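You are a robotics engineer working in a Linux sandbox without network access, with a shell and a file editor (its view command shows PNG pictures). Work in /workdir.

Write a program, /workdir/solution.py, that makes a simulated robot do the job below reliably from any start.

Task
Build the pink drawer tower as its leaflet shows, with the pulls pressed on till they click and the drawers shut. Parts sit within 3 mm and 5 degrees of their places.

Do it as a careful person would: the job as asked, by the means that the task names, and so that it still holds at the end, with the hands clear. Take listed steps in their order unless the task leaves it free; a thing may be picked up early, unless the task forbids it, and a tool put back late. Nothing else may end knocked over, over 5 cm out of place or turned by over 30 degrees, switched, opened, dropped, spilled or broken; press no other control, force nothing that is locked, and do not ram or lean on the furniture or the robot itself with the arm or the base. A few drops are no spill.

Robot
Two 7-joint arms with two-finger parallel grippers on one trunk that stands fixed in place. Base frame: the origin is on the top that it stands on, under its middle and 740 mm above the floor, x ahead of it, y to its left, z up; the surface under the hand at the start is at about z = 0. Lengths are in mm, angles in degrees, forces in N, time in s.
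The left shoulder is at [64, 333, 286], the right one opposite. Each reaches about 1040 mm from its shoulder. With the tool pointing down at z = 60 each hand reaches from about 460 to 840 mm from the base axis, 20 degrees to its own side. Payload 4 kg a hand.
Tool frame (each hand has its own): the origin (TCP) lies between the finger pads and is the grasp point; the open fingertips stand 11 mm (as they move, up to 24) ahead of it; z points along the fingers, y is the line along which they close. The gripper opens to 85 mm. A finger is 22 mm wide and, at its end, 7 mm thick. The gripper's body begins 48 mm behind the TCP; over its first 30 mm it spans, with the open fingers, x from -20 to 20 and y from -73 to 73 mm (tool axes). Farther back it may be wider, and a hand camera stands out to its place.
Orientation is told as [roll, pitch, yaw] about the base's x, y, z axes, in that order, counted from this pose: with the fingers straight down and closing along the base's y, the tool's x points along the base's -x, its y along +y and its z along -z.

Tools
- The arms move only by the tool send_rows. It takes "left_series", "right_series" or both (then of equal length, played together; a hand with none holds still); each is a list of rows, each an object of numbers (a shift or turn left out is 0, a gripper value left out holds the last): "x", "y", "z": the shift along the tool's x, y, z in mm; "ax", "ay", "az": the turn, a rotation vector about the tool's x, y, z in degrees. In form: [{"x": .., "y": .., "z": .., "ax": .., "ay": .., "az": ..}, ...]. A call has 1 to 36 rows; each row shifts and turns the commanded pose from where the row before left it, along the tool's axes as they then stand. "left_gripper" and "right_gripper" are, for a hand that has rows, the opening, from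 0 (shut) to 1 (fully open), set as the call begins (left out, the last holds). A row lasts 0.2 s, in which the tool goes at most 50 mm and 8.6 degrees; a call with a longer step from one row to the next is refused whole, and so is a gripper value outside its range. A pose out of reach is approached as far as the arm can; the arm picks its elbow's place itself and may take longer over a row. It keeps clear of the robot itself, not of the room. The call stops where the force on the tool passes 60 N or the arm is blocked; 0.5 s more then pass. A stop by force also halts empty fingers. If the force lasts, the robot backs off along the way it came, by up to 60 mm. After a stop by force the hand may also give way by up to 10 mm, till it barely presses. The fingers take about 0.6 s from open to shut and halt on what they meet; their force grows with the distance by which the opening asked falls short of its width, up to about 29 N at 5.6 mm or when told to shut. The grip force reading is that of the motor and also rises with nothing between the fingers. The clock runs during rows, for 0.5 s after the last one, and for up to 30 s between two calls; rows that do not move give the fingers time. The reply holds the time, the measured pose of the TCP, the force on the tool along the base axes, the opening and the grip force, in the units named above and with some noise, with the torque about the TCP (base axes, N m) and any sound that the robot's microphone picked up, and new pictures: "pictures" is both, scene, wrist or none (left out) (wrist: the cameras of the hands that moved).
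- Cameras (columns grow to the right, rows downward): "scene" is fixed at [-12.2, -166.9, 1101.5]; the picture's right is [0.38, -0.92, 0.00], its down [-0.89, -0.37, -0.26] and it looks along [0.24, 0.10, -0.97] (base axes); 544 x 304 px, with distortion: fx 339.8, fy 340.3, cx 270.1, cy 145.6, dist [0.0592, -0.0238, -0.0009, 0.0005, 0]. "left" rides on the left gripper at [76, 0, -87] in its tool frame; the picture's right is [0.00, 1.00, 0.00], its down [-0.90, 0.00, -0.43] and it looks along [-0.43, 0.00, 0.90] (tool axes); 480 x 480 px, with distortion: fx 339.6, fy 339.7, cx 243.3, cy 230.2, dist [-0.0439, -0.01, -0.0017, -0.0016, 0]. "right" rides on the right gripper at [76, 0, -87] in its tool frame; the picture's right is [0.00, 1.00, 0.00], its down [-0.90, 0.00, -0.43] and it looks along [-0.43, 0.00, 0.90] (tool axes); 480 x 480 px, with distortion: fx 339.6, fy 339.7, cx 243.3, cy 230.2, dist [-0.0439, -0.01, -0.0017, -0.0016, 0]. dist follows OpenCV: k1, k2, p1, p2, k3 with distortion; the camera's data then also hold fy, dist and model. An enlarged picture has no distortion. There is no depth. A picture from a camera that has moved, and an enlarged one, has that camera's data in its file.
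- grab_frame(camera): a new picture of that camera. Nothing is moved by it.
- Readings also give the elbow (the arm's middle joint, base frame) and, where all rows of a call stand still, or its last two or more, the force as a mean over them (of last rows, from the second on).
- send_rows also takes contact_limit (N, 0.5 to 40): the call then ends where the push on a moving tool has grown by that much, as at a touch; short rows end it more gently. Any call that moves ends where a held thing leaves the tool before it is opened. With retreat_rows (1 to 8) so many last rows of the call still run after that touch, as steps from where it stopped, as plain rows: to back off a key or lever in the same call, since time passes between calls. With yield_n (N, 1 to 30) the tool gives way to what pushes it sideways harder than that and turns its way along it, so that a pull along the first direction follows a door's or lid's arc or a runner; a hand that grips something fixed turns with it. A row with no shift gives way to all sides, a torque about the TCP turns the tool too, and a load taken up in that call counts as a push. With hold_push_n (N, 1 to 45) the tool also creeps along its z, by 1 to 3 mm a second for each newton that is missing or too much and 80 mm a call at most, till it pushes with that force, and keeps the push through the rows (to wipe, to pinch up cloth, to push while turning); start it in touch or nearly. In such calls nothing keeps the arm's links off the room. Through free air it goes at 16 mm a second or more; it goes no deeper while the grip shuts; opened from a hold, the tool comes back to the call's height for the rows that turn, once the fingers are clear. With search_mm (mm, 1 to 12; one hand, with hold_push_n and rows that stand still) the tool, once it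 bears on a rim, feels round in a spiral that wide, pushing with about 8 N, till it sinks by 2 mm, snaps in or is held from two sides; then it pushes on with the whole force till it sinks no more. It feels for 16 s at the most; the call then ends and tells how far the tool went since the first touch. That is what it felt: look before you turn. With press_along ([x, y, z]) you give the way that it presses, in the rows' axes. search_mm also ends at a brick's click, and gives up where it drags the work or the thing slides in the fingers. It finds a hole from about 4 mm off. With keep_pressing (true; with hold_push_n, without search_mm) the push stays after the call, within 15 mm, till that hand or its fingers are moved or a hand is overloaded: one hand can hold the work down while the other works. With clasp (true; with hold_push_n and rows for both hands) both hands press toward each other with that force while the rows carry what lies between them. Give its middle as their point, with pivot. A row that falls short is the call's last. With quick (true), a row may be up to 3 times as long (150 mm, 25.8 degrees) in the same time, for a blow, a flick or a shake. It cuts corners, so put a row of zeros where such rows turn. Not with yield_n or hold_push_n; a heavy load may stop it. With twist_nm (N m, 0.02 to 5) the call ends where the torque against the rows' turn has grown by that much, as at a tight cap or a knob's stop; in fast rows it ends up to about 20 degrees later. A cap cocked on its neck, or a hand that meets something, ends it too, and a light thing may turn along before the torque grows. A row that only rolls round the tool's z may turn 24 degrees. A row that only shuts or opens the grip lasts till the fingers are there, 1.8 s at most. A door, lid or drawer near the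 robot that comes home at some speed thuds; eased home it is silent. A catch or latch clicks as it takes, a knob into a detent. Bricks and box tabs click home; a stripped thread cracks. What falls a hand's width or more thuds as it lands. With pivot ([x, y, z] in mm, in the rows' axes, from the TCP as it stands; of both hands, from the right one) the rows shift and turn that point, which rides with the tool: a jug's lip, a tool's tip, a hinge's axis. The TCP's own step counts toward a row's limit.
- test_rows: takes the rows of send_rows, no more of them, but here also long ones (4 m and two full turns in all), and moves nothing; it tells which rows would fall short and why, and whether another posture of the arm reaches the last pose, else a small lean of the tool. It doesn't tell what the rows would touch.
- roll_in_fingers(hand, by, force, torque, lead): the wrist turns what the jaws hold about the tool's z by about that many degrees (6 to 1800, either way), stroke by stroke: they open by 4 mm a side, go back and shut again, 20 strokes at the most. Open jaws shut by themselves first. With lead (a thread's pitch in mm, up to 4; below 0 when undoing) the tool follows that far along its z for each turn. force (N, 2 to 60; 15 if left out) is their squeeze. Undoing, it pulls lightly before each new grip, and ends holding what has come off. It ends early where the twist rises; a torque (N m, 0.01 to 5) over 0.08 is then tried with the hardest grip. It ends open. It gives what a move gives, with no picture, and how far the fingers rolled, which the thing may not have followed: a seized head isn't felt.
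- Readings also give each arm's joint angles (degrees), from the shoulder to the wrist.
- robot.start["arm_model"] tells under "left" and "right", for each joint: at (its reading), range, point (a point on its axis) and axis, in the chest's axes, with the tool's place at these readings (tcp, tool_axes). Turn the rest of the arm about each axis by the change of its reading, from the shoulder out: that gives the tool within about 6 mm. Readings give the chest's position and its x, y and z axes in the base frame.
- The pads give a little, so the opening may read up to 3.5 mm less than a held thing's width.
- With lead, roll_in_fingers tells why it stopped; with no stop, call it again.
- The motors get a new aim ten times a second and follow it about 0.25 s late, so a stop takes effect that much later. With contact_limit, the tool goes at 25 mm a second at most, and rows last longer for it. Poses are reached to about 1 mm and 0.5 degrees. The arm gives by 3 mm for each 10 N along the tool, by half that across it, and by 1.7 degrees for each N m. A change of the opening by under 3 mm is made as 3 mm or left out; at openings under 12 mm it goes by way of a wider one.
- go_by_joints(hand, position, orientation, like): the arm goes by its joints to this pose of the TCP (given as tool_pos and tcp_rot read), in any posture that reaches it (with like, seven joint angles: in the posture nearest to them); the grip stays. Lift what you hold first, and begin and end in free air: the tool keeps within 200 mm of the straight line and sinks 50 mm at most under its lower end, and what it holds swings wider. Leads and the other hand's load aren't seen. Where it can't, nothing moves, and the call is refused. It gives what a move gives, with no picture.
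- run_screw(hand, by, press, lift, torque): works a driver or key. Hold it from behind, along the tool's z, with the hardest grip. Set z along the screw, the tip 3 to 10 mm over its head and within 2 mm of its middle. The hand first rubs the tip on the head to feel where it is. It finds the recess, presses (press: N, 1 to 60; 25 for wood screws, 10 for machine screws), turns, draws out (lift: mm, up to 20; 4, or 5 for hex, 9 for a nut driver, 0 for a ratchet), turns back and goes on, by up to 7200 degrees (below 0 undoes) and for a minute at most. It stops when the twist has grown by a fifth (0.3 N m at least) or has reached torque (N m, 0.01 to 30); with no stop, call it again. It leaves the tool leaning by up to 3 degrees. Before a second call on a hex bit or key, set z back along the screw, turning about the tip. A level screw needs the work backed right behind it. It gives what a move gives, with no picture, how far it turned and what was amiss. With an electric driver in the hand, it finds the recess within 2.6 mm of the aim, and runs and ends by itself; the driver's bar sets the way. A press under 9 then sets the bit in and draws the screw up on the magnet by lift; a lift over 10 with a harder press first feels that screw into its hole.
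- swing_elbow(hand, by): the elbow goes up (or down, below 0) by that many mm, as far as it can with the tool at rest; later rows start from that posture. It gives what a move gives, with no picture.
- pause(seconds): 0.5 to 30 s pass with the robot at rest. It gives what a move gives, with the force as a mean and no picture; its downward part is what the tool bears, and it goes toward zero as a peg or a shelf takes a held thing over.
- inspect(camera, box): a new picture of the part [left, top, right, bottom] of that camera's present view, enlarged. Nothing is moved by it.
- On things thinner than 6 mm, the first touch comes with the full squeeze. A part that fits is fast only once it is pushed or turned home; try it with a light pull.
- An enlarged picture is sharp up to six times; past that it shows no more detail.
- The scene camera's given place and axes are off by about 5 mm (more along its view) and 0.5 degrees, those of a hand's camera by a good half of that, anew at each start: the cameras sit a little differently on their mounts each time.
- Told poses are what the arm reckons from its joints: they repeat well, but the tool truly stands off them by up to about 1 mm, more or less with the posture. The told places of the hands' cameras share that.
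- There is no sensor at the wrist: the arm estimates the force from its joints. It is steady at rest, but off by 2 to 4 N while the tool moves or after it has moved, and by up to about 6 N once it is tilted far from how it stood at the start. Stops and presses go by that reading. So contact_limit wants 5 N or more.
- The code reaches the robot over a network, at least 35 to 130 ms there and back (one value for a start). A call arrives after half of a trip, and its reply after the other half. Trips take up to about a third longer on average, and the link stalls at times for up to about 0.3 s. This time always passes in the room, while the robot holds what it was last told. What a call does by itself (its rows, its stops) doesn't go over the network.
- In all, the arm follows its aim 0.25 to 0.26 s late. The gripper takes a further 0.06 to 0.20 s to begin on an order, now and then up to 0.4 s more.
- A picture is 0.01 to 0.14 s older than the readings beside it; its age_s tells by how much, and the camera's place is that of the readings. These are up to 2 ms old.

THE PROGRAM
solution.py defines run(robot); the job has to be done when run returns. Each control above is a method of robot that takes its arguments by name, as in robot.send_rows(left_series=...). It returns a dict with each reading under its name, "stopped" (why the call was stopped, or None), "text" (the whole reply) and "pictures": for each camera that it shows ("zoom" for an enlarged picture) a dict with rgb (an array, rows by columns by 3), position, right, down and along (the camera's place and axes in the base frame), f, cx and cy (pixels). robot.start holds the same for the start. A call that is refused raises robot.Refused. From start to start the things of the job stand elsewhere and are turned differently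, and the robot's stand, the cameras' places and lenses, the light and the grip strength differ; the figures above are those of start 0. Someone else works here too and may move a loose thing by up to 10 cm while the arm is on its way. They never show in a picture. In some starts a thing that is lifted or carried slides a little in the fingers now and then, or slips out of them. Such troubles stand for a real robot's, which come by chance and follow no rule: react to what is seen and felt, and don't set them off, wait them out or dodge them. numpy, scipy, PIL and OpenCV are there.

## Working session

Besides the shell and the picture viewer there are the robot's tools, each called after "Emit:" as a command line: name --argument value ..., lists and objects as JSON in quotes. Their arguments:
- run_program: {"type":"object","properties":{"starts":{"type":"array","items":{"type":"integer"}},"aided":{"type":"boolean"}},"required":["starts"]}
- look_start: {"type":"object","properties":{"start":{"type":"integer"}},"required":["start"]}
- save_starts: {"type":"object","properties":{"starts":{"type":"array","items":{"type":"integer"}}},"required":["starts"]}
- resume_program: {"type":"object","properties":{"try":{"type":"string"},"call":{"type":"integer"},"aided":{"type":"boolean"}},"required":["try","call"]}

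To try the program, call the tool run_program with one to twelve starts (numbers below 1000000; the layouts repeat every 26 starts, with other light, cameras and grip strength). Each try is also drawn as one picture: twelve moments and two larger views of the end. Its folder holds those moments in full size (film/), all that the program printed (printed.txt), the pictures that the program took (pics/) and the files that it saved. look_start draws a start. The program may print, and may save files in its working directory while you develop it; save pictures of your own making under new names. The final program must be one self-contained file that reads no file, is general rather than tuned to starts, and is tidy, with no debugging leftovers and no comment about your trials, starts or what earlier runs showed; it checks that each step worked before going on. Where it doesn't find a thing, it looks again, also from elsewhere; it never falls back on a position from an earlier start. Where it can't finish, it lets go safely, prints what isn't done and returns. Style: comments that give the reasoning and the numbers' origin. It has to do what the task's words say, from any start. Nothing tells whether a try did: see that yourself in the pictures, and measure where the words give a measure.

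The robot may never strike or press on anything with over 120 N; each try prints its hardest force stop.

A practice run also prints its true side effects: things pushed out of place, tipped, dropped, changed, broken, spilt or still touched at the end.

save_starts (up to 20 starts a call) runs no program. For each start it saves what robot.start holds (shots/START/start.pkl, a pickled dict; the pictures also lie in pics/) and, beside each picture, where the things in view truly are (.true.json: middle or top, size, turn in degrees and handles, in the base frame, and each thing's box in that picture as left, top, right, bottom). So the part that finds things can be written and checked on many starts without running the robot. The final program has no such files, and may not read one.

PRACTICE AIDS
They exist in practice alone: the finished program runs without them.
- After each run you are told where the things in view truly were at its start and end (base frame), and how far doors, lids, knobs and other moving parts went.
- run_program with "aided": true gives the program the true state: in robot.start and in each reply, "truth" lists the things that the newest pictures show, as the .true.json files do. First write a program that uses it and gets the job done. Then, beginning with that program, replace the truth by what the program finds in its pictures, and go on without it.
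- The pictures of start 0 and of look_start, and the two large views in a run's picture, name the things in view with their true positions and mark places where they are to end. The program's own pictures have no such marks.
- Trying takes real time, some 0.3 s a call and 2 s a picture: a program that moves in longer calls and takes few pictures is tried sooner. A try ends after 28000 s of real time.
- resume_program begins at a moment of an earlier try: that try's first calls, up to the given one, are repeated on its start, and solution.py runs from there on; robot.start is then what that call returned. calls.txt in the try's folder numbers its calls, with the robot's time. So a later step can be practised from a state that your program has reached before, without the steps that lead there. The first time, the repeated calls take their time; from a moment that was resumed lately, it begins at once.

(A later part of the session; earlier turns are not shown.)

```bash
cd /workdir && cat src/00_head.py src/10_frames.py src/20_shapes.py
```

```text
"""Builds the pink drawer tower."""
import collections  # dev
import copy
import functools
import itertools

import cv2
import numpy as np
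from scipy import ndimage, spatial
from scipy.spatial.transform import Rotation


# ------------------------------------------------------------------ frames
# Poses are 4 x 4 matrices in the base frame; lengths in mm, angles in degrees.

X, Y, Z = np.eye(3)
DOWN = np.diag([-1.0, 1.0, -1.0, 1.0])  # the tool at roll = pitch = yaw = 0


def shift(x=0.0, y=0.0, z=0.0):
    T = np.eye(4)
    T[:3, 3] = x, y, z
    return T


def turn(axis, degrees=1.0):
    T = np.eye(4)
    T[:3, :3] = Rotation.from_rotvec(np.asarray(axis, float) * degrees, degrees=True).as_matrix()
    return T


def flat(x, y, z=0.0, yaw=0.0):
    """The pose of something that stands level."""
    return shift(x, y, z) @ turn(Z, yaw)


def inv(T):
    out = np.eye(4)
    out[:3, :3] = T[:3, :3].T
    out[:3, 3] = -T[:3, :3].T @ T[:3, 3]
    return out


def apply(T, points):
    return np.asarray(points, float) @ T[:3, :3].T + T[:3, 3]


def rotvec(T):
    return Rotation.from_matrix(T[:3, :3]).as_rotvec(degrees=True)


def nudge(six):
    """A small motion from a shift and a rotation vector."""
    return shift(*six[:3]) @ turn(six[3:])


def six_of(T):
    return np.r_[T[:3, 3], rotvec(T)]


def tidy(T):
    """The same pose without the rounding errors of a long product."""
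    return nudge(six_of(T))


def yaw_of(T):
    return np.degrees(np.arctan2(T[1, 0] - T[0, 1], T[0, 0] + T[1, 1]))


def tilt_of(T):
    return np.degrees(np.arccos(np.clip(T[2, 2], -1, 1)))


def wrap(degrees, period=360.0):
    return (degrees + period / 2) % period - period / 2


def norm(v):
    return np.sqrt(dot(v, v))


def unit(v):
    v = np.asarray(v, float)
    return v / np.maximum(norm(v), 1e-9)[..., None]


def dot(a, b):
    return np.einsum('...k,...k->...', a, b)


def skin(boxes, spacing):
    """Points on the faces of boxes."""
    out = []
    for low, high in boxes:
        ticks = [np.linspace(a, b, int(np.ceil((b - a) / spacing)) + 1) for a, b in zip(low, high)]
        grid = np.stack(np.meshgrid(*ticks), -1).reshape(-1, 3)
        out.append(grid[((grid == low) | (grid == high)).any(1)])
    return np.vstack(out)


def box_distance(points, boxes):
    """From each point to the nearest of the boxes; below zero inside."""
    out = abs(points[:, None] - boxes.mean(1)) - (boxes[:, 1] - boxes[:, 0]) / 2
    return (norm(np.maximum(out, 0)) + np.minimum(out.max(-1), 0)).min(1)


def corners(boxes):
    """The eight corners of each box."""
    return np.where(np.array(list(itertools.product((0, 1), repeat=3)), bool), boxes[:, 1:], boxes[:, :1])

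# ------------------------------------------------------------------ the kit
# Each part has its origin under its middle, x across the tower and y towards its back.
# The sizes were measured on enlarged pictures of the parts.

PEG_X, PEG_Y = 45.0, 50.0
D = dict(base_t=8.0, plate_r=4.0, peg_r=3.0, base_peg=7.5, stop_w=35.8, stop_y=53.0, shelf_t=7.0, win_x=24.5, win_y0=-36.5, win_y1=32.5,
         hole_r=3.3, wall_h=35.0, tray_x=32.7, tray_y0=-44.0, tray_y1=-12.0, well_y=22.0, well_r=22.1, top_floor=5.0,
         dr_x=38.0, dr_y=54.0, dr_r=3.6, dr_t=2.8, lug_x=9.0, lug_y=-65.3, lug_z0=0.0, lug_z1=14.0, lug_hole=-60.0, lug_r=2.6,
         bevel=0.5, dr_bevel=0.85, wall_bevel=0.5,
         pull_x=13.0, pull_back=5.5, pull_front=-15.5, pull_h=10.5, pull_r=8.1, stem_r=2.5, stem=8.5, pull_bevel=0.75,
         cup_r=20.0, cup_h=48.0, cup_t=2.5)


def circle(x, y, r, n=24):
    a = np.arange(n) * 2 * np.pi / n
    return np.c_[x + r * np.cos(a), y + r * np.sin(a)]


def oblong(x0, x1, y0, y1, radii=(0, 0, 0, 0)):
    """Counter-clockwise outline from the corner (x1, y1) on, each corner with its own radius."""
    out = []
    for k, ((sx, sy), r) in enumerate(zip(((1, 1), (-1, 1), (-1, -1), (1, -1)), np.broadcast_to(radii, 4))):
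        a = np.radians(90 * k + np.linspace(0, 90, 7 if r else 1))
        out.append(np.c_[(x1 if sx > 0 else x0) - sx * r + r * np.cos(a), (y1 if sy > 0 else y0) - sy * r + r * np.sin(a)])
    return np.vstack(out)


class Shape:
    """A part as points on its edges, which are looked for in pictures, and as boxes,
    which hide edges and which the gripper has to clear."""

    def __init__(self, colour, spacing=2.5):
        self.colour, self.spacing = colour, spacing
        self.boxes = np.zeros((0, 2, 3))
        self.edges = np.zeros((0, 15))  # point, tangent, the two faces' normals, bevel, smooth, length

    def bounds(self):
        return np.array([self.boxes[:, 0].min(0), self.boxes[:, 1].max(0)])

    @property
    def middle(self):
        return self.bounds.mean(0)

    @property
    def radius(self):
        return norm(self.bounds[1] - self.bounds[0]) / 2

    def box(self, x0, x1, y0, y1, z0, z1):
        self.boxes = np.r_[self.boxes, [np.sort([[x0, y0, z0], [x1, y1, z1]], axis=0)]]

    def edge(self, a, b, n1, n2, bevel=0.0, smooth=False):
        a, b = np.asarray(a, float), np.asarray(b, float)
        n = max(1, int(round(norm(b - a) / self.spacing)))
        points = a + (np.arange(n)[:, None] + 0.5) / n * (b - a)
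        rest = np.r_[unit(b - a), unit(n1), unit(n2), bevel, smooth, norm(b - a) / n]
        self.edges = np.r_[self.edges, np.c_[points, np.tile(rest, (n, 1))]]

    @staticmethod
    def _sides(outline, hollow):
        ends = np.roll(outline, -1, axis=0)
        normals = unit(np.c_[ends[:, 1] - outline[:, 1], outline[:, 0] - ends[:, 0], np.zeros(len(ends))])
        return ends, -normals if hollow else normals

    def rim(self, outline, z, bevel=0.0, hollow=False, slopes=(90, 0)):
        """A level edge between two faces whose normals rise by `slopes` degrees."""
        ends, normals = self._sides(outline, hollow)
        for a, b, n in zip(outline, ends, normals):
            n1, n2 = (n * np.cos(s) + Z * np.sin(s) for s in np.radians(slopes))
            self.edge((*a, z), (*b, z), n1, n2, bevel)

    def flanks(self, outline, z0, z1, bevel=0.0):
        """Upright edges; those of a round flank show only as its outline."""
        _, normals = self._sides(outline, False)
        for a, n1, n2 in zip(outline, np.roll(normals, 1, axis=0), normals):
            smooth = n1 @ n2 > 0.7
            self.edge((*a, z0), (*a, z1), n1, n2, 0.0 if smooth else bevel, smooth)

    def prism(self, outline, z0, z1, bevel=0.0, foot=True):
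        self.rim(outline, z1, bevel)
        self.flanks(outline, z0, z1, bevel)
        if foot:
            self.rim(outline, z0, bevel, slopes=(-90, 0))

    def slab(self, x0, x1, y0, y1, z0, z1, r):
        """Boxes that fill an oblong with round corners."""
        self.box(x0 + r, x1 - r, y0, y1, z0, z1)
        self.box(x0, x1, y0 + r, y1 - r, z0, z1)

    def peg(self, x, y, z0, z1):
        r = D['peg_r']
        self.rim(circle(x, y, r - 1, 10), z1, slopes=(90, 45))
        self.rim(circle(x, y, r, 12), z1 - 1.5, slopes=(45, 0))
        self.flanks(circle(x, y, r, 24), z0, z1 - 1.5)
        self.box(x - 0.8 * r, x + 0.8 * r, y - 0.8 * r, y + 0.8 * r, z0, z1 - 0.5)

    def hole(self, x, y, z, r):
        self.rim(circle(x, y, r, 14), z - 1, hollow=True, slopes=(45, 0))
        self.rim(circle(x, y, r + 1, 14), z, hollow=True, slopes=(90, 45))

    def stop(self, z):
        w, y = D['stop_w'], D['stop_y']
        self.prism(oblong(-w, w, y, 56), z, z + 10, 0.3, foot=False)
        self.box(-w, w, y, 56, z, z + 10)


CORNERS = [(sx * PEG_X, sy * PEG_Y) for sx in (-1, 1) for sy in (-1, 1)]


def make_base():
    s, t = Shape('pink'), D['base_t']
    s.prism(oblong(-51, 51, -56, 56, D['plate_r']), 0, t, D['bevel'])
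    s.slab(-51, 51, -56, 56, 0, t, 3)
    s.stop(t)
    for x, y in CORNERS:
        s.peg(x, y, t, t + D['base_peg'])
    return s


def make_shelf():
    s, t, wx, y0, y1 = Shape('pink'), D['shelf_t'], D['win_x'], D['win_y0'], D['win_y1']
    s.prism(oblong(-51, 51, -56, 56, D['plate_r']), 0, t, D['bevel'])
    s.rim(oblong(-wx, wx, y0, y1), t, hollow=True)
    s.rim(oblong(-wx, wx, y0, y1), 0, hollow=True, slopes=(-90, 0))
    for k in (-1, 1):
        s.box(k * wx, k * 51, -53, 53, 0, t)
    s.box(-48, 48, -56, y0, 0, t)
    s.box(-48, 48, y1, 56, 0, t)
    s.stop(t)
    for x, y in CORNERS:
        s.hole(x, y, t, D['hole_r'])
    return s


def make_top():
    s = Shape('pink')
    tx, y0, y1 = D['tray_x'], D['tray_y0'], D['tray_y1']
    s.prism(oblong(-51, 51, -56, 56, D['plate_r']), 0, 16, D['bevel'])
    s.rim(oblong(-tx, tx, y0, y1), 16, hollow=True)
    s.rim(circle(0, D['well_y'], D['well_r'], 48), 16, hollow=True)
    s.slab(-51, 51, -56, 56, 0, D['top_floor'], 3)
    s.box(-48, 48, -56, y0, 0, 16)
    s.box(-48, 48, y1, D['well_y'] - D['well_r'], 0, 16)
    s.box(-48, 48, D['well_y'] + D['well_r'], 56, 0, 16)
    for k in (-1, 1):
        s.box(k * tx, k * 51, -53, 53, 0, 16)
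        s.box(k * D['well_r'], k * tx, y1, 53, 0, 16)
    for x, y in CORNERS:
        s.hole(x, y, 16, D['hole_r'])
    return s


def make_wall():
    s, h = Shape('pink'), D['wall_h']
    s.prism(oblong(-6, 6, -56, 56), 0, h, D['wall_bevel'])
    s.box(-6, 6, -56, 56, 0, h)
    for k in (-1, 1):
        s.peg(0, k * PEG_Y, h, 49)
        s.edge((-6, k * 44, h), (6, k * 44, h), Z, Z + 0.1 * Y)
    return s


def make_drawer():
    s = Shape('white')
    x, y, t = D['dr_x'], D['dr_y'], D['dr_t']
    s.prism(oblong(-x, x, -y, y, D['dr_r']), 0, 30, D['dr_bevel'])
    s.rim(oblong(t - x, x - t, t - y, y - t, D['dr_r'] - t), 30, 0.3, hollow=True)
    s.slab(-x, x, -y, y, 0, 2, 2)
    for k in (-1, 1):
        s.box(k * x, k * (x - t), 2 - y, y - 2, 0, 30)
        s.box(2 - x, x - 2, k * y, k * (y - t), 0, 30)
    s.prism(oblong(-D['lug_x'], D['lug_x'], D['lug_y'], 1 - y), D['lug_z0'], D['lug_z1'], 0.5)
    s.box(-D['lug_x'], D['lug_x'], D['lug_y'], -y, D['lug_z0'], D['lug_z1'])
    s.hole(0, D['lug_hole'], D['lug_z1'], D['lug_r'])
    return s


def make_divider():
    s = Shape('yellow')
    s.prism(oblong(-34.5, 34.5, -1.5, 1.5), 0, 25, 0.2)
    s.box(-34.5, 34.5, -1.5, 1.5, 0, 25)
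    return s


def make_pull():
    """The origin is where the stem leaves the underside."""
    s, x, r = Shape('teal', 1.0), D['pull_x'], D['pull_r']
    s.prism(oblong(-x, x, D['pull_front'], D['pull_back'], (0, 0, r, r)), 0, D['pull_h'], D['pull_bevel'])
    s.box(-x, x, D['pull_front'] + r / 2, D['pull_back'], 0, D['pull_h'])
    s.box(r / 2 - x, x - r / 2, D['pull_front'] + 0.6, D['pull_back'], 0, D['pull_h'])
    s.flanks(circle(0, 0, D['stem_r']), 0.7 - D['stem'], 0)
    s.rim(circle(0, 0, D['stem_r'], 12), 0.5 - D['stem'], 0.5, slopes=(-90, 0))
    s.box(-1.7, 1.7, -1.7, 1.7, -D['stem'], 0)
    return s


def make_cup():
    s, r, h = Shape('teal'), D['cup_r'], D['cup_h']
    s.prism(circle(0, 0, r, 48), 0, h, 0.5)
    s.rim(circle(0, 0, r - D['cup_t'], 48), h, 0.5, hollow=True)
    for a in np.radians((20, 45, 70)):
        s.box(-r * np.cos(a), r * np.cos(a), -r * np.sin(a), r * np.sin(a), 0, h - 1)
    return s


def make_board():
    """The dividers' wooden board; the origin lies under the middle one of its three slots."""
    s = Shape('board')
    s.prism(oblong(-40, 100, -66, 66, 4), 0, 12, 0.5)
    s.box(-40, 100, -66, 66, 0, 12)
    return s


SHAPES = dict(board=make_board(), base=make_base(), wall=make_wall(), drawer=make_drawer(), pull=make_pull(),
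              divider=make_divider(), shelf=make_shelf(), top=make_top(), cup=make_cup())
```

```bash
cd /workdir && cat src/30_vision.py
```

```text
# ------------------------------------------------------------------ pictures

COLOURS = ['pink', 'white', 'yellow', 'teal', 'board']
WOOD = np.array([0.18, -0.27], np.float32)  # the table's log(red / green) and log(blue / green) in neutral light


def ramp(value, low, high):
    return np.clip((value - low) / (high - low), 0, 1)


def disc(radius):
    return cv2.getStructuringElement(cv2.MORPH_ELLIPSE, (2 * int(round(radius)) + 1,) * 2)


def fill(image, points, value):
    cv2.fillConvexPoly(image, cv2.convexHull(np.int32(16 * points)), float(value), shift=4)


def sample(image, uv):
    """Bilinear values of an image at an array of (column, row) places."""
    flat_uv = np.ascontiguousarray(uv, np.float32).reshape(-1, 2)
    count = len(flat_uv)
    grid = np.resize(flat_uv, (count // 1024 + 1, 1024, 2))
    values = cv2.remap(image, grid, None, cv2.INTER_LINEAR, borderMode=cv2.BORDER_REPLICATE)
    return values.reshape(-1, *image.shape[2:])[:count].reshape(uv.shape[:-1] + image.shape[2:])


class Picture:
    """A picture with its camera; `blinds` are (pose, boxes) of the robot's parts that stand in the view."""

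    def __init__(self, data, mount=np.eye(4), blinds=()):
        self.told = np.eye(4)
        axes = np.c_[data['right'], data['down'], data['along']]
        self.told[:3, :3], self.told[:3, 3] = Rotation.from_matrix(axes).as_matrix(), data['position']
        self.mount, self.blinds = mount, list(blinds)
        self.f = np.array([data['f'], data.get('fy', data['f'])])
        self.centre = np.array([data['cx'], data['cy']])
        self.dist = np.asarray(data.get('dist', np.zeros(5)), float)
        self.rgb = np.asarray(data['rgb'])
        self.size = np.array(self.rgb.shape[1::-1])
        self._cache = {}

    @property
    def pose(self):
        return self.told @ self.mount

    def pixel(self, local):
        """Pixels of points given in the camera's own frame."""
        xy = local[..., :2] / np.maximum(local[..., 2:], 1e-3)
        xy = np.clip(xy, -1.5, 1.5)  # the lens model folds back far outside the view
        x, y = xy[..., 0], xy[..., 1]
        k1, k2, p1, p2, k3 = self.dist
        r2 = x * x + y * y
        radial = 1 + r2 * (k1 + r2 * (k2 + r2 * k3))
        xy = np.stack([x * radial + 2 * p1 * x * y + p2 * (r2 + 2 * x * x),
                       y * radial + p1 * (r2 + 2 * y * y) + 2 * p2 * x * y], -1)
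        return xy * self.f + self.centre

    def project(self, points):
        return self.pixel(apply(inv(self.pose), points))

    def within(self, uv, margin=0.0):
        return np.all((uv >= margin) & (uv <= self.size - 1 - margin), axis=-1)

    def ray(self, uv):
        K = np.array([[self.f[0], 0, self.centre[0]], [0, self.f[1], self.centre[1]], [0, 0, 1]])
        xy = cv2.undistortPoints(np.reshape(uv, (-1, 1, 2)).astype(float), K, self.dist).reshape(np.shape(uv))
        return unit(np.concatenate([xy, np.ones(xy.shape[:-1] + (1,))], -1) @ self.pose[:3, :3].T)

    def on_level(self, uv, z):
        ray, eye = self.ray(uv), self.pose[:3, 3]
        return eye + ray * ((z - eye[2]) / np.minimum(ray[..., 2:], -1e-3))

    def _kept(self, key, make):
        if key not in self._cache:
            self._cache[key] = make()
        return self._cache[key]

    def logs(self):
        """Logarithms of the colours: shade and exposure then only add a constant."""
        return self._kept('logs', lambda: np.log(cv2.GaussianBlur(self.rgb.astype(np.float32), (0, 0), 0.8) + 6))

    def channels(self):
        """Brightness and two colour differences, in which edges are measured."""
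        mix = np.array([[0.33, 0.33, 0.33], [0.5, -1.0, 0.5], [0.7, 0.0, -0.7]], np.float32)
        return self._kept('channels', lambda: self.logs() @ mix.T)

    def tints(self):
        """Redness and blueness, counted from the table's, which takes out the camera's colour cast."""
        def make():
            r, g, b = np.moveaxis(self.logs(), -1, 0)
            tints, wood = np.stack([r - g, b - g], -1), WOOD
            for reach in (0.16, 0.1):
                table = tints[::4, ::4][(norm(tints[::4, ::4] - wood) < reach) & (g[::4, ::4] > 3.3)]
                if len(table) > 500:
                    wood = np.median(table, axis=0)
            return np.moveaxis(tints - wood, -1, 0)
        return self._kept('tints', make)

    def colour(self, name):
        """How surely each pixel has a colour, from 0 to 1. Counted from the table, white lies at (-0.19, 0.26),
        pink from (0.05, 0.3) to (0.4, 0.4), teal beyond (-0.5, 0.2) and yellow beyond (0, -0.45)."""
        def make():
            red, blue = self.tints()
            if name == 'pink':
                return ramp(blue, 0.12, 0.24) * ramp(red, -0.12, -0.02)
            if name == 'teal':
                return ramp(red, -0.35, -0.55) * ramp(blue, -0.05, 0.08)
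            if name == 'yellow':
                return cv2.dilate(ramp(blue, -0.17, -0.32) * ramp(red, 0.35, 0.22), disc(1))  # glare pales a divider's narrow top
            if name == 'white':
                return ramp(blue, 0.09, 0.18) * ramp(red, 0.0, -0.1) * ramp(red, -0.45, -0.3)
            if name == 'board':
                return ramp(blue, 0.09, 0.05) * ramp(abs(red), 0.2, 0.12)
            return ramp(abs(blue), 0.13, 0.07) * ramp(abs(red + 0.3 * blue), 0.08, 0.04)
        return self._kept(name, lambda: make().astype(np.float32))

    def open_view(self):
        """1 where no part of the robot stands in the view."""
        def make():
            mask, back = np.ones(self.rgb.shape[:2], np.uint8), inv(self.pose)
            for pose, boxes in self.blinds:
                for box in boxes:
                    local = apply(back @ pose, skin([box], 40))
                    local = local[local[:, 2] > 0.3 * norm(local)]
                    if len(local) > 2:
                        cv2.fillConvexPoly(mask, cv2.convexHull(np.int32(self.pixel(local))), 0)
            return cv2.erode(mask, np.ones((13, 13), np.uint8), borderValue=1).astype(np.float32)
        return self._kept('open', make)

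    def shows(self, points, margin=2.0):
        """The pixels of points, and which of them are in plain view."""
        local = apply(inv(self.pose), points)
        uv = self.pixel(local)
        return uv, self.within(uv, margin) & (local[..., 2] > 0) & (sample(self.open_view(), uv) > 0.5)

    def ground(self, level, corner, cells, cell):
        """The pixels of a level grid (rows along y), and a weight that is 1 for a view straight down and 0 for none.
        Only every fourth cell is worked out; those between follow smoothly."""
        coarse = -(-np.asarray(cells) // 4)
        ticks = [corner[k] + cell * (4 * np.arange(coarse[k]) + 1.5) for k in (0, 1)]
        grid = np.stack(np.meshgrid(*ticks, [level]), -1)[:, :, 0]
        local = apply(inv(self.pose), grid)
        steep = np.maximum(unit(self.pose[:3, 3] - grid)[..., 2], 0) ** 8 * (local[..., 2] > 0.5 * norm(local))
        uv, steep = (cv2.resize(np.float32(a), None, fx=4, fy=4)[:cells[1], :cells[0]] for a in (self.pixel(local), steep))
        return uv, steep * cv2.remap(self.open_view(), uv, None, cv2.INTER_NEAREST)

    def edge_maps(self, blur):
        """For 8 directions: how near each pixel is to an edge that runs across that direction."""
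        def make():
            c = self.channels()
            gx, gy = (cv2.Sobel(c, cv2.CV_32F, *d, scale=1 / 8) for d in ((1, 0), (0, 1)))
            xx, yy, xy = dot(gx, gx), dot(gy, gy), dot(gx, gy)
            across = 0.5 * np.arctan2(2 * xy, xx - yy)
            size = np.sqrt(xx + yy)
            strength = size / (size + 0.03) * (size >= 0.7 * cv2.dilate(size, np.ones((3, 3), np.uint8)))
            reach = cv2.getStructuringElement(cv2.MORPH_ELLIPSE, (2 * blur + 1,) * 2)
            return np.stack([cv2.GaussianBlur(cv2.dilate(strength * np.cos(across - a) ** 8, reach), (0, 0), 0.6 * blur)
                             for a in np.float32(np.arange(8) * np.pi / 8)])
        return self._kept(('edges', blur), make)


def hidden(points, eye, solids, grow=0.0):
    """Which points have one of the solids, (pose, boxes) each, between them and the eye."""
    out = np.zeros(len(points), bool)
    for pose, boxes in solids:
        back = inv(pose)
        start = np.float32(apply(back, points).T[:, None])
        step = np.float32(apply(back, eye)[:, None, None]) - start + np.float32(1e-12)
        a, b = ((np.float32(side.T[..., None]) - start) / step for side in (boxes[:, 0] - grow, boxes[:, 1] + grow))
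        enter, leave = np.minimum(a, b).max(0), np.maximum(a, b).min(0)
        out |= ((enter < leave) & (leave > 0) & (enter < 1)).any(0)
    return out


class Outline:
    """The edge points of a group of parts that one picture should show.
    `members` are (shape, pose within the group); `others` are solids that may hide them."""

    def __init__(self, members, pose, picture, others=()):
        self.picture = picture
        eye = picture.pose[:3, 3]
        own = [(pose @ place, shape.boxes) for shape, place in members]
        found = []
        for shape, place in members:
            e, T = shape.edges, pose @ place
            point, tangent, n1, n2 = apply(T, e[:, :3]), *(e[:, k:k + 3] @ T[:3, :3].T for k in (3, 6, 9))
            view = unit(eye - point)
            f1, f2 = dot(n1, view), dot(n2, view)
            contour = (f1 > 0) != (f2 > 0)
            # On a bevel the contour lies where the view grazes it, and a crease in its middle.
            out = unit(np.where(contour[:, None], n1 * abs(f2)[:, None] + n2 * abs(f1)[:, None], n1 + n2))
            point = point + e[:, 12:13] * (out - (n1 + n2) / (1 + dot(n1, n2))[:, None])
            keep = contour | ((f1 > 0) & (e[:, 13] == 0))
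            keep &= picture.within(picture.project(point), 3) & (abs(dot(tangent, view)) < 0.985)
            rows = np.c_[point, tangent, out, contour, e[:, 14] * norm(np.cross(tangent, view)),
                         np.full(len(e), COLOURS.index(shape.colour))]
            found.append(rows[keep])
        rows = np.vstack(found)
        rows = rows[~hidden(rows[:, :3] + 0.5 * rows[:, 6:9], eye, own, -0.1)]
        rows = rows[~hidden(rows[:, :3] + 0.8 * unit(eye - rows[:, :3]), eye, others, 0.2)]
        rows = rows[~hidden(rows[:, :3], eye, picture.blinds, 1.0)]
        world = rows[:, :3]
        self.points, self.contour, self.length = apply(inv(pose), world), rows[:, 9] > 0, rows[:, 10]
        self.colours = rows[:, 11].astype(int)
        self.uv = picture.project(world)
        along = unit(picture.project(world + 0.1 * rows[:, 3:6]) - self.uv)
        normal = np.c_[along[:, 1], -along[:, 0]]
        outward = dot(picture.project(world + 0.1 * rows[:, 6:9]) - self.uv, normal) >= 0
        self.normal = np.where(outward[:, None], normal, -normal)
        self.scale = picture.f[0] / norm(world - eye)  # pixels to the mm
        self.weight = self.length * np.where(self.contour, 1.0, 0.6)

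    def colour_at(self, uv):
        """The colour map of each point's own part, at places shaped (..., points, 2)."""
        return sum((self.colours == k) * sample(self.picture.colour(COLOURS[k]), uv) for k in np.unique(self.colours))

    def flow(self, pose, axes):
        """Pixels that each point moves for each of the six small motions in the frame `axes`."""
        local = apply(inv(axes) @ pose, self.points)
        steps = [0 * local] + [e + 0 * local for e in np.eye(3)] + [local @ np.radians(np.cross(e, np.eye(3))) for e in np.eye(3)]
        uv = self.picture.project(apply(axes, local + 0.01 * np.array(steps)))
        return np.moveaxis(uv[1:] - uv[0], 0, -1) / 0.01

    def peaks(self, reach):
        """Offsets along each point's normal, and how much each looks like this edge."""
        steps = np.arange(-reach - 1, reach + 1.01, 0.5)
        uv = self.uv + steps[:, None, None] * self.normal
        side = np.c_[-self.normal[:, 1], self.normal[:, 0]]
        profile = sum(sample(self.picture.channels(), uv + k * side) for k in (-1.5, 0, 1.5)) / 3
        slope = norm(profile[2:] - profile[:-2])
        left, mid, right = slope[:-2], slope[1:-1], slope[2:]
        offset = steps[2:-2, None] + 0.25 * (left - right) / np.minimum(left - 2 * mid + right, -1e-6)
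        uv = uv[2:-2]
        inner, outer = self.colour_at(uv - 2.5 * self.normal), self.colour_at(uv + 2.5 * self.normal)
        # A contour has the part's colour inside and counts more with another outside; a crease has it on both sides.
        fits = np.where(self.contour, inner * (1 - 0.35 * outer), np.sqrt(inner * outer))
        strength = mid ** 2 / (mid ** 2 + 0.02 ** 2) * (0.6 + 0.4 * mid / (mid + 0.1))
        return offset, np.where((mid > left) & (mid >= right), strength * fits, 0.0)


def sweep(members, pose, pictures, others, axes, spans):
    """The best pose on a grid: `spans` gives (reach, step) for some of the six motions in the frame `axes`."""
    ticks = [np.arange(-int(r / s), int(r / s) + 1) * s for r, s in spans.values()]
    grid = np.array(list(itertools.product(*ticks)))
    score = np.zeros(len(grid))
    for picture in pictures:
        o = Outline(members, pose, picture, others)
        if len(o.uv) < 8:
            continue
        flow = o.flow(pose, axes)[:, :, list(spans)]
        pixels_a_step = np.median(abs(np.einsum('nd,ndk->nk', o.normal, flow)) @ [s for _, s in spans.values()])
        maps = picture.edge_maps(int(np.clip(round(0.4 * pixels_a_step), 1, 4)))
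        bins = np.round(np.arctan2(o.normal[:, 1], o.normal[:, 0]) / (np.pi / 8)).astype(int) % 8
        aside = np.float32((0.7 * o.scale + 1.5)[:, None] * o.normal)
        for part in np.array_split(np.arange(len(grid)), len(grid) // 300 + 1):
            uv = np.float32(o.uv.ravel() + grid[part] @ flow.reshape(-1, len(spans)).T).reshape(len(part), -1, 2)
            col, row = (np.clip(np.int32(uv[..., k] + 0.5), 0, picture.size[k] - 1) for k in (0, 1))
            inner, outer, edge = o.colour_at(uv - aside), o.colour_at(uv + aside), maps[bins, row, col]
            score[part] += (edge * (0.3 + 0.7 * inner)) @ o.weight + (inner - outer) @ (0.5 * o.contour * o.weight)
    six = np.zeros(6)
    six[list(spans)] = grid[np.argmax(score)]
    return tidy(axes @ nudge(six) @ inv(axes) @ pose)


def pull_of_edges(o, width):
    """Each point's offset to its likeliest edge, and the trust in it."""
    offset, strength = o.peaks(np.ceil(2.5 * width))
    likely = strength * np.exp(-0.5 * (offset / width) ** 2)
    best, columns = likely.argmax(0), np.arange(len(o.uv))
    return offset[best, columns], likely[best, columns]


def edge_weights(o, trust):
    """Errors of neighbouring points go together: 20 mm of edge count as one reading good to 0.15 mm or half a pixel."""
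    return trust * o.weight / 20 / (0.5 ** 2 + (0.15 * o.scale) ** 2)


class Fit:
    """Moves a group of parts till its edges lie on those of the pictures.
    `spread` is the doubt of `prior` in the six motions of the frame `axes`.
    Gives pose, match (the share of the edges that was found) and seen (their length)."""

    WIDTHS = (3.0, 3.0, 2.0, 2.0, 1.4, 1.0, 1.0, 1.0)

    def __init__(self, members, prior, pictures, spread, others=(), axes=None, spans=None):
        axes = prior if axes is None else axes
        to_axes, pose = inv(prior) @ axes, prior
        if spans:
            pose = sweep(members, pose, pictures, others, axes, spans)
        stiffness = np.diag(1 / np.square(spread))
        for width in self.WIDTHS:
            here = pose @ to_axes
            H, g = stiffness.copy(), -stiffness @ six_of(inv(axes) @ here)
            found, self.seen, self.pairs = 0.0, 0.0, []
            for picture in pictures:
                o = Outline(members, pose, picture, others)
                if len(o.uv) == 0:
                    continue
                offset, trust = pull_of_edges(o, width)
                J, w = np.einsum('nd,ndk->nk', o.normal, o.flow(pose, here)), edge_weights(o, trust)
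                H, g = H + J.T @ (J * w[:, None]), g + J.T @ (w * offset)
                found, self.seen = found + trust @ o.weight, self.seen + o.weight.sum()
                self.pairs.append((o, o.uv + offset[:, None] * o.normal, w))
            pose = tidy(here @ nudge(np.linalg.solve(H, g)) @ inv(to_axes))
        self.pose, self.match = pose, found / max(self.seen, 1e-9)
        self.doubt = np.sqrt(np.diag(np.linalg.inv(H)))


def fit_mount(groups):
    """The camera's true place on its mount. Each group is a list of fits of one level thing, each to one picture,
    with the hand turned different ways. The mount is off by about 3 mm and 0.3 degrees."""
    mount, poses = np.eye(4), [group[0].pose for group in groups]
    heights = [round(p[2, 3] / 8) * 8 for p in poses]
    stiffness = np.diag(1 / np.square([3, 3, 3, 0.3, 0.3, 0.3] + [50, 50, 0.3, 0.1, 0.1, 20] * len(groups)))
    for _ in range(4):
        off_level = [six_of(inv(flat(*p[:2, 3], z, yaw_of(p))) @ p) for p, z in zip(poses, heights)]
        H, g = stiffness.copy(), -stiffness @ np.concatenate([six_of(mount)] + off_level)
        for k, (group, pose) in enumerate(zip(groups, poses)):
            for o, targets, w in (pair for fit in group for pair in fit.pairs):
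                o.picture.mount = mount
                J = np.zeros((len(w), len(g)))
                J[:, :6] = -np.einsum('nd,ndk->nk', o.normal, o.flow(pose, o.picture.pose))
                J[:, 6 * k + 6:6 * k + 12] = np.einsum('nd,ndk->nk', o.normal, o.flow(pose, pose))
                miss = dot(targets - o.picture.project(apply(pose, o.points)), o.normal)
                H, g = H + J.T @ (J * w[:, None]), g + J.T @ (w * miss)
        step = np.linalg.solve(H, g).reshape(-1, 6)
        mount, poses = mount @ nudge(step[0]), [p @ nudge(s) for p, s in zip(poses, step[1:])]
    return mount, poses
```

```bash
cd /workdir && cat src/40_robot.py src/45_find.py
```

```text
# ------------------------------------------------------------------ the robot's own shape


def tip_ahead(opening):
    """How far the fingertips stand ahead of the TCP (found by touching the table)."""
    return float(np.interp(opening, [0, 12, 25, 38, 51, 68, 85], [24.2, 24.5, 24.0, 23.0, 20.8, 16.9, 11.0]))


def finger_boxes(opening):
    """Pads, finger backs and their linkage in the tool frame."""
    tip, half = tip_ahead(opening), opening / 2
    knuckle, crank = half + 32, 63 + 0.14 * opening
    boxes = []
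    for k in (-1, 1):
        boxes += [[[-11, k * half, tip - 38], [11, k * (half + 7.5), tip]],
                  [[-8, k * (half + 7.5), tip - 38], [8, k * (half + 14), tip - 6]]]
        for z0, z1, wide in ((37, 50, 16), (50, 65, 20), (65, 80, 20), (80, 110, 20)):
            outer = np.interp(z1, [45, 90], [knuckle, crank])
            inner = np.interp(z1, [42, 85], [half, min(half, 6)])
            boxes.append([[-wide, k * inner, tip - z1], [wide, k * outer, tip - z0]])
    boxes.append([[-20, -40, -78], [20, 40, -48]])
    return np.sort(np.array(boxes, float), axis=1)


# The gripper's round body, the hand camera on its bracket, the wrist and the sensor housing on it.
WRIST_BOXES = np.array([[[-38, -27, -150], [38, 27, -78]], [[-27, -38, -150], [27, 38, -78]],
                        [[30, -17, -130], [98, 17, -78]], [[-46, -46, -350], [46, 46, -150]],
                        [[40, -48, -172], [80, 48, -130]]], float)

# The mast between the arms: its foot, its clamp and its pole, which leans backwards.
MAST_BOXES = np.array([[[-52, -52, 0], [52, 52, 70]], [[-125, -26, 70], [84, 26, 115]],
                       [[-90, -22, 115], [22, 22, 330]], [[-200, -22, 330], [-40, 22, 700]]], float)


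class Chain:
    """One arm's joints, to know beforehand what it reaches and where its links go."""

    def __init__(self, model, chest):
        self.at, self.range = np.array(model['at']), np.array(model['range'])
        self.points, self.axes = apply(chest, model['point']), unit(np.array(model['axis']) @ chest[:3, :3].T)
        home = shift(*model['tcp'])
        home[:3, :3] = np.array(model['tool_axes']).T
        self.home = tidy(chest @ home)
        self.shoulder = np.r_[self.points[0, :2], self.points[1, 2]]

    def forward(self, q):
        """For rows of joint angles: the joints' points and axes, and the tool's pose."""
        R, t = np.tile(np.eye(3), (len(q), 1, 1)), np.zeros((len(q), 3))
        points, axes = [], []
        for point, axis, angle in zip(self.points, self.axes, (q - self.at).T):
            points.append(R @ point + t)
            axes.append(R @ axis)
            R = R @ Rotation.from_rotvec(angle[:, None] * axis, degrees=True).as_matrix()
            t = points[-1] - R @ point
        tool = np.tile(np.eye(4), (len(q), 1, 1))
        tool[:, :3, :3], tool[:, :3, 3] = R @ self.home[:3, :3], R @ self.home[:3, 3] + t
        return np.stack(points, 1), np.stack(axes, 1), tool

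    def solve(self, goals):
        """Joint angles with the elbow straight up (joint 3 at 0), and by how many degrees each stays clear of its ends."""
        goals = np.asarray(goals)
        wrist = goals[:, :3, 3] - 310 * goals[:, :3, 2] - self.shoulder
        q = np.tile([0.0, 30, 0, 90, 0, 60, 0], (len(goals), 1))
        q[:, 0] = np.degrees(np.arctan2(wrist[:, 1], wrist[:, 0])) * np.sign(self.axes[0, 2])
        free = [0, 1, 3, 4, 5]
        for _ in range(24):
            points, axes, tool = self.forward(q)
            ahead = tool[:, None, :3, 2]
            miss = np.c_[goals[:, :3, 3] - tool[:, :3, 3], 300 * (goals[:, :3, 2] - tool[:, :3, 2])]
            J = np.concatenate([np.cross(axes, tool[:, None, :3, 3] - points), 300 * np.cross(axes, ahead)], -1)[:, free]
            step = np.degrees(np.linalg.solve(J @ J.transpose(0, 2, 1) + 50 * np.eye(5), J @ miss[..., None])[..., 0])
            q[:, free] += step * np.minimum(1, 20 / np.maximum(abs(step).max(1, keepdims=True), 1e-9))
            if abs(step).max() < 0.05:
                break
        roll = np.arctan2(dot(np.cross(tool[:, :3, 0], goals[:, :3, 0]), axes[:, 6]), dot(tool[:, :3, 0], goals[:, :3, 0]))
        q[:, 6] = np.degrees(roll)
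        room = np.minimum(q - self.range[:, 0], self.range[:, 1] - q)
        room[:, 3] = np.minimum(room[:, 3], (q[:, 3] - 12) / 2)  # a stretched elbow has no reach to spare
        room[:, 5] = np.minimum(room[:, 5], q[:, 5] - 5)  # and a straight wrist can't turn every way
        return q, np.where(norm(miss) < 3, room.min(1), -norm(miss))

    def spine(self, q):
        """Points along the middle of the arm from its foot to its fingers; all of it lies within 55 mm of them."""
        points, _, tool = self.forward(np.atleast_2d(q))
        ends = [points[:, 0] * [1, 1, 0]] + [points[:, k] for k in (1, 3, 5, 6)] + [apply_each(tool, p) for p in ([50, 0, -120], [0, 0, -20])]
        return np.concatenate([a[:, None] + (b - a)[:, None] * np.linspace(0, 1, 8)[:, None] for a, b in zip(ends, ends[1:])], 1)

    def polar(self, pose):
        """Bearing from the shoulder, distance from it and height."""
        x, y = pose[:2, 3] - self.shoulder[:2]
        return np.array([np.degrees(np.arctan2(y, x)), np.hypot(x, y), pose[2, 3]])

    def at_polar(self, pose, bearing, radius, z):
        pose = pose.copy()
        pose[:3, 3] = apply(flat(*self.shoulder[:2], z, bearing), [radius, 0, 0])
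        return pose

    def swing(self, a, b, roll):
        """Poses from a to b round the shoulder; the hand turns the way that the last joint, now at `roll`, allows."""
        q = self.solve([a, b])[0]
        q[0, 6] = roll + wrap(q[0, 6] - roll)
        start, end = self.polar(a), self.polar(b)
        way = np.hypot(np.radians(end[0] - start[0]) * max(start[1], end[1]), norm(end[1:] - start[1:]))
        steps = int(max(way / 30, abs(q[1] - q[0]).max() / 8, (abs(q[1] - q[0]) @ [1, 0, 0, 0, 1, 0, 1] + norm(rotvec(inv(a) @ b))) / 16)) + 1
        shares = np.arange(1, steps) / steps
        tools = self.forward(q[0] + shares[:, None] * (q[1] - q[0]))[2] if steps > 1 else []
        return [self.at_polar(tool, *(start + s * (end - start))) for tool, s in zip(tools, shares)] + [b]


def apply_each(poses, point):
    return poses[:, :3, :3] @ np.asarray(point, float) + poses[:, :3, 3]


# ------------------------------------------------------------------ moving


def between(a, b, mm, degrees):
    """Poses on the straight way from a to b (b included), with steps no longer than given."""
    rv = rotvec(inv(a) @ b)
    n = int(max(1, np.ceil(norm(b[:3, 3] - a[:3, 3]) / mm), np.ceil(norm(rv) / degrees)))
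    return [shift(*(b[:3, 3] - a[:3, 3]) * k / n) @ a @ turn(rv * k / n) for k in range(1, n + 1)]


class Arm:
    """One arm: its readings, and the pose last commanded, on which rows build."""

    def __init__(self, rig, name):
        self.rig, self.name = rig, name
        start = rig.robot.start
        chest = shift(*start['chest position'])
        chest[:3, :3] = np.array(start['chest axes']).T
        self.chain = Chain(start['arm_model'][name], chest)
        self.aim, self.mount = self.pose, np.eye(4)
        self.held, self.grasp, self.width = None, None, None  # the part in the hand, its pose there and its width
        self.sample = Picture(start['pictures'][name])
        self.told_camera = inv(self.pose) @ self.sample.told

    def reading(self, key):
        return np.array(self.rig.reply[f'{self.name}_{key}'], float)

    @property
    def pose(self):
        T = shift(*self.reading('tool_pos'))
        T[:3, :3] = Rotation.from_euler('xyz', self.reading('tcp_rot'), degrees=True).as_matrix()
        return T @ DOWN

    @property
    def opening(self):
        return float(self.reading('gripper_width'))

    @property
    def joints(self):
        return self.reading('joint angles')

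    @property
    def camera(self):
        """The camera's pose in the tool frame."""
        return self.told_camera @ self.mount

    @property
    def points(self):
        """Points on the hand and on what it holds, in the tool frame."""
        load = [apply(self.grasp, self.held.shape.edges[::2, :3])] if self.held else []
        return np.vstack([finger_points(2 * round(self.opening / 2)), WRIST_POINTS] + load)

    def send(self, poses, opening=None, **options):
        """Plays the poses as rows. Returns why the arm stopped, or None."""
        if opening is not None:
            options[f'{self.name}_gripper'] = float(np.clip(opening / 85, 0, 1))
        poses = [p for a, b in zip([self.aim] + poses, poses) for p in between(a, b, 48, 8.4)]
        for first in range(0, len(poses), 36):
            rows = []
            for pose in poses[first:first + 36]:
                step = np.round(six_of(inv(self.aim) @ pose), 3)
                rows.append(dict(zip(('x', 'y', 'z', 'ax', 'ay', 'az'), map(float, step))))
                self.aim = tidy(self.aim @ nudge(step))
            stopped = self.rig.call('send_rows', **{f'{self.name}_series': rows}, **options)
            if stopped or 'hold_push_n' in options:
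                self.aim = self.pose
            if stopped:
                return stopped
        return None

    def line(self, goal, mm=25.0, **options):
        return self.send(between(self.aim, goal, mm, 7.0), **options)

    def slide(self, by, mm=25.0, **options):
        return self.line(shift(*by) @ self.aim, mm, **options)

    def settle(self, goal, mm=0.35, degrees=0.3):
        """The joints have play, so the aim is shifted till the reading meets the goal."""
        for _ in range(4):
            miss = six_of(inv(self.pose) @ goal)
            if norm(miss[:3]) < mm and norm(miss[3:]) < degrees:
                break
            self.send([self.aim @ nudge(0.8 * miss)] * 2)

    def fingers(self, opening):
        """The fingers need 0.6 s and may start 0.6 s late; the call itself adds 0.5 s."""
        return self.send([self.aim] * 4, opening)

    def snap(self, box=None):
        """A picture of the whole view, or an enlarged one of a box in it."""
        robot = self.rig.robot
        if box is None:
            data = robot.grab_frame(camera=self.name)['pictures'][self.name]
        else:
            data = robot.inspect(camera=self.name, box=[int(v) for v in box])['pictures']['zoom']
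        picture = Picture(data, self.mount, self.rig.blinds())
        picture.arm = self
        return picture

    def foresee(self, pose):
        """What the camera would have in view with the tool at this pose."""
        picture = copy.copy(self.sample)
        picture.told, picture.mount = pose @ self.told_camera, self.mount
        picture.blinds = [(pose, finger_boxes(self.width if self.held else self.opening))]
        return picture


class Rig:
    """The robot with its last readings."""

    def __init__(self, robot):
        self.robot, self.reply = robot, robot.start
        self.arms = [Arm(self, 'left'), Arm(self, 'right')]
        feet = [[[x - 50, y - 50, 0], [x + 50, y + 50, 350]] for x, y, _ in (arm.chain.shoulder for arm in self.arms)]
        self.trunk = np.r_[feet, MAST_BOXES]

    def call(self, name, **arguments):
        self.reply = getattr(self.robot, name)(**arguments)
        log_call(self, name, arguments)  # dev
        return self.reply['stopped']

    def other(self, arm):
        return self.arms[arm is self.arms[0]]

    def blinds(self):
        """What of the robot may stand in a hand camera's view."""
        return [(arm.pose, finger_boxes(arm.width if arm.held else arm.opening)) for arm in self.arms] + [(np.eye(4), self.trunk)]


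# ------------------------------------------------------------------ finding the parts

KIT = dict(base=1, wall=6, drawer=3, pull=3, divider=3, shelf=2, top=1, cup=1)


def lying(kind, rotation, support=0.0):
    """The pose of a part that is turned so and rests on a level support."""
    return shift(z=support - apply(rotation, SHAPES[kind].edges[:, :3])[:, 2].min()) @ rotation


# The ways in which the parts lie about. Walls stand in a rack 8 mm high and dividers in slots 4 mm above the table.
# A pull leans on its stem (30 degrees follow from its sizes) or stands on its flat back.
RESTS = {kind: [np.eye(4)] for kind in KIT}
RESTS.update(wall=[shift(z=8)], divider=[shift(z=4)], pull=[lying('pull', turn(X, a)) for a in (30.4, -90)])


class Part:
    def __init__(self, kind, pose):
        self.kind, self.shape, self.pose = kind, SHAPES[kind], pose

    @property
    def members(self):
        return [(self.shape, np.eye(4))]

    @property
    def solid(self):
        return self.pose, self.shape.boxes

    @property
    def middle(self):
        return apply(self.pose, self.shape.middle)

    @property
    def top(self):
        return apply(self.pose, self.shape.edges[:, :3])[:, 2].max()

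    def overlaps(self, other):
        """Whether the two fill the same space, as two readings of one thing do."""
        return any(np.mean(box_distance(apply(inv(b.pose) @ a.pose, a.shape.edges[::3, :3]), b.shape.bounds[None]) < -0.5) > 0.1
                   for a, b in ((self, other), (other, self))) or norm(self.middle - other.middle) < 10


def steepness(picture, points):
    """The cosine of the angle between the view and the vertical."""
    return unit(picture.pose[:3, 3] - points)[..., 2]


def best_views(pictures, part, count):
    """The pictures that show the part most fully and most steeply."""
    points = apply(part.pose, part.shape.edges[::5, :3])
    worth = np.array([p.shows(points)[1].mean() ** 3 * steepness(p, part.middle) ** 2 for p in pictures])
    return [pictures[k] for k in np.argsort(-worth)[:count] if worth[k] > 0.2]


def plan_view(pictures, colour, level, corner, cells, cell):
    """A map of a colour at some height, rows along y; the steeper a view, the more it counts."""
    total, weight = np.zeros((2, cells[1], cells[0]), np.float32)
    for picture in pictures:
        uv, shown = picture.ground(level, corner, cells, cell)
        total += shown * cv2.remap(picture.colour(colour), uv, None, cv2.INTER_LINEAR)
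        weight += shown
    return total / np.maximum(weight, 1e-3)


def stencil(kind, pose, cell):
    """The part seen from above, counting for it, in a border of 6 mm that counts against it."""
    shape = SHAPES[kind]
    half = int(norm(apply(pose, shape.edges[:, :3])[:, :2]).max() / cell) + 5
    mask = np.zeros((2 * half + 1,) * 2, np.uint8)
    for box in apply(pose, corners(shape.boxes)):
        fill(mask, box[:, :2] / cell + half, 1)
    border = cv2.dilate(mask, disc(6 / cell)) - mask
    return np.float32(mask / mask.sum() - border / border.sum())


def hunches(kind, rest, pictures, low, high, cell=2.0):
    """Poses between the corners low and high at which the kind's colour has its outline, the likeliest first."""
    shape = SHAPES[kind]
    level = np.percentile(apply(rest, shape.edges[:, :3])[:, 2], 60)
    view = plan_view(pictures, shape.colour, level, low, np.int32((high - low) / cell), cell)
    yaws = np.arange(0, 180, 6) if shape.radius > 35 else [0]
    best, which = np.full(view.shape, -1, np.float32), np.zeros(view.shape)
    for yaw in yaws:
        score = cv2.filter2D(view, -1, stencil(kind, turn(Z, yaw) @ rest, cell), borderType=cv2.BORDER_CONSTANT)
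        which[score > best], best = yaw, np.maximum(best, score)
    rows, cols = np.nonzero((best > 0.22) & (best >= ndimage.maximum_filter(best, int(40 / cell))))
    return [flat(low[0] + cell * c, low[1] + cell * r, 0, which[r, c]) @ rest
            for r, c in sorted(zip(rows, cols), key=lambda rc: -best[rc])[:KIT[kind] + 4]]


def level_axes(pose):
    """Level axes through a pose's origin, x as near to its own as can be."""
    return flat(*pose[:3, 3], np.degrees(np.arctan2(pose[1, 0], pose[0, 0])))


def fit_resting(part, pictures, others=(), reach=6.0, angle=4.0, loose=False):
    """Fits a part that has kept its way of lying; if `loose`, it may lean on something."""
    step = max(1.5, reach / 8)
    spans = {0: (reach, step), 1: (reach, step)}
    if part.kind != 'cup':
        spans[5] = (angle, max(70 / part.shape.radius, angle / 12))
    spread = (20, 20, 4, 15, 15, 20) if loose else (20, 20, 1, 0.2, 0.2, 20)
    return Fit(part.members, part.pose, pictures, spread, others, level_axes(part.pose), spans)


def merit(fit):
    """Millimetres of edge that were found, less a share of those that were missed."""
    return fit.seen * (fit.match - 0.25)


def turnings(part):
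    """The part's pose turned in all ways that look alike from above."""
    pivot = part.middle if part.kind == 'pull' else part.pose[:3, 3]
    yaws = dict(wall=[0], divider=[0], cup=[0], pull=range(0, 360, 45)).get(part.kind, [0, 180])
    return [Part(part.kind, shift(*pivot) @ turn(Z, yaw) @ shift(*-pivot) @ part.pose) for yaw in yaws]


def confirm(part, pictures):
    """Moves a hunch onto the part and gives the merit of that; 0 if the pictures don't bear it out."""
    views, angle = best_views(pictures, part, 3), 24 if part.kind == 'pull' else 4
    if not views:
        return 0
    fits = [max((fit_resting(p, views[:1], angle=angle) for p in turnings(part)), key=merit)]
    if fits[0].match < 0.25:
        return 0
    part.pose = fits[0].pose
    # The cameras' mounts may be off, so each picture gets a fit of its own. A print on a leaflet
    # stands higher than the table, so that the views disagree on its place.
    fits += [fit_resting(part, [view], reach=8) for view in views[1:]]
    agree = [norm(apply(f.pose, part.shape.middle) - part.middle) < 10 for f in fits]
    part.match = np.mean(np.multiply(agree, [f.match for f in fits]))
    return np.mean(np.multiply(agree, [merit(f) for f in fits])) if part.match > 0.28 else 0


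def search(kinds, pictures, known, low, high):
    """Parts of these kinds that the pictures show besides the known ones, no more than the kit has."""
    guesses = [Part(kind, pose) for kind in kinds for rest in RESTS[kind] for pose in hunches(kind, rest, pictures, low, high)]
    guesses = [(confirm(part, pictures), part) for part in guesses if not any(map(part.overlaps, known))]
    found = []
    for worth, part in sorted(guesses, key=lambda g: -g[0]):
        if worth > 0 and sum(p.kind == part.kind for p in known + found) < KIT[part.kind] and not any(map(part.overlaps, known + found)):
            found.append(part)
    return found


def find_board(dividers, pictures):
    """The board has the table's colour, so it is looked for by its edges, round the dividers that stand in it."""
    middle = np.mean([d.pose[:3, 3] for d in dividers], axis=0)
    boards = [Part('board', flat(*middle[:2], 0, yaw_of(dividers[0].pose) + yaw)) for yaw in (0, 180)]
    fits = [fit_resting(board, best_views(pictures, board, 3), [d.solid for d in dividers]) for board in boards]
    return Part('board', max(fits, key=merit).pose)
```

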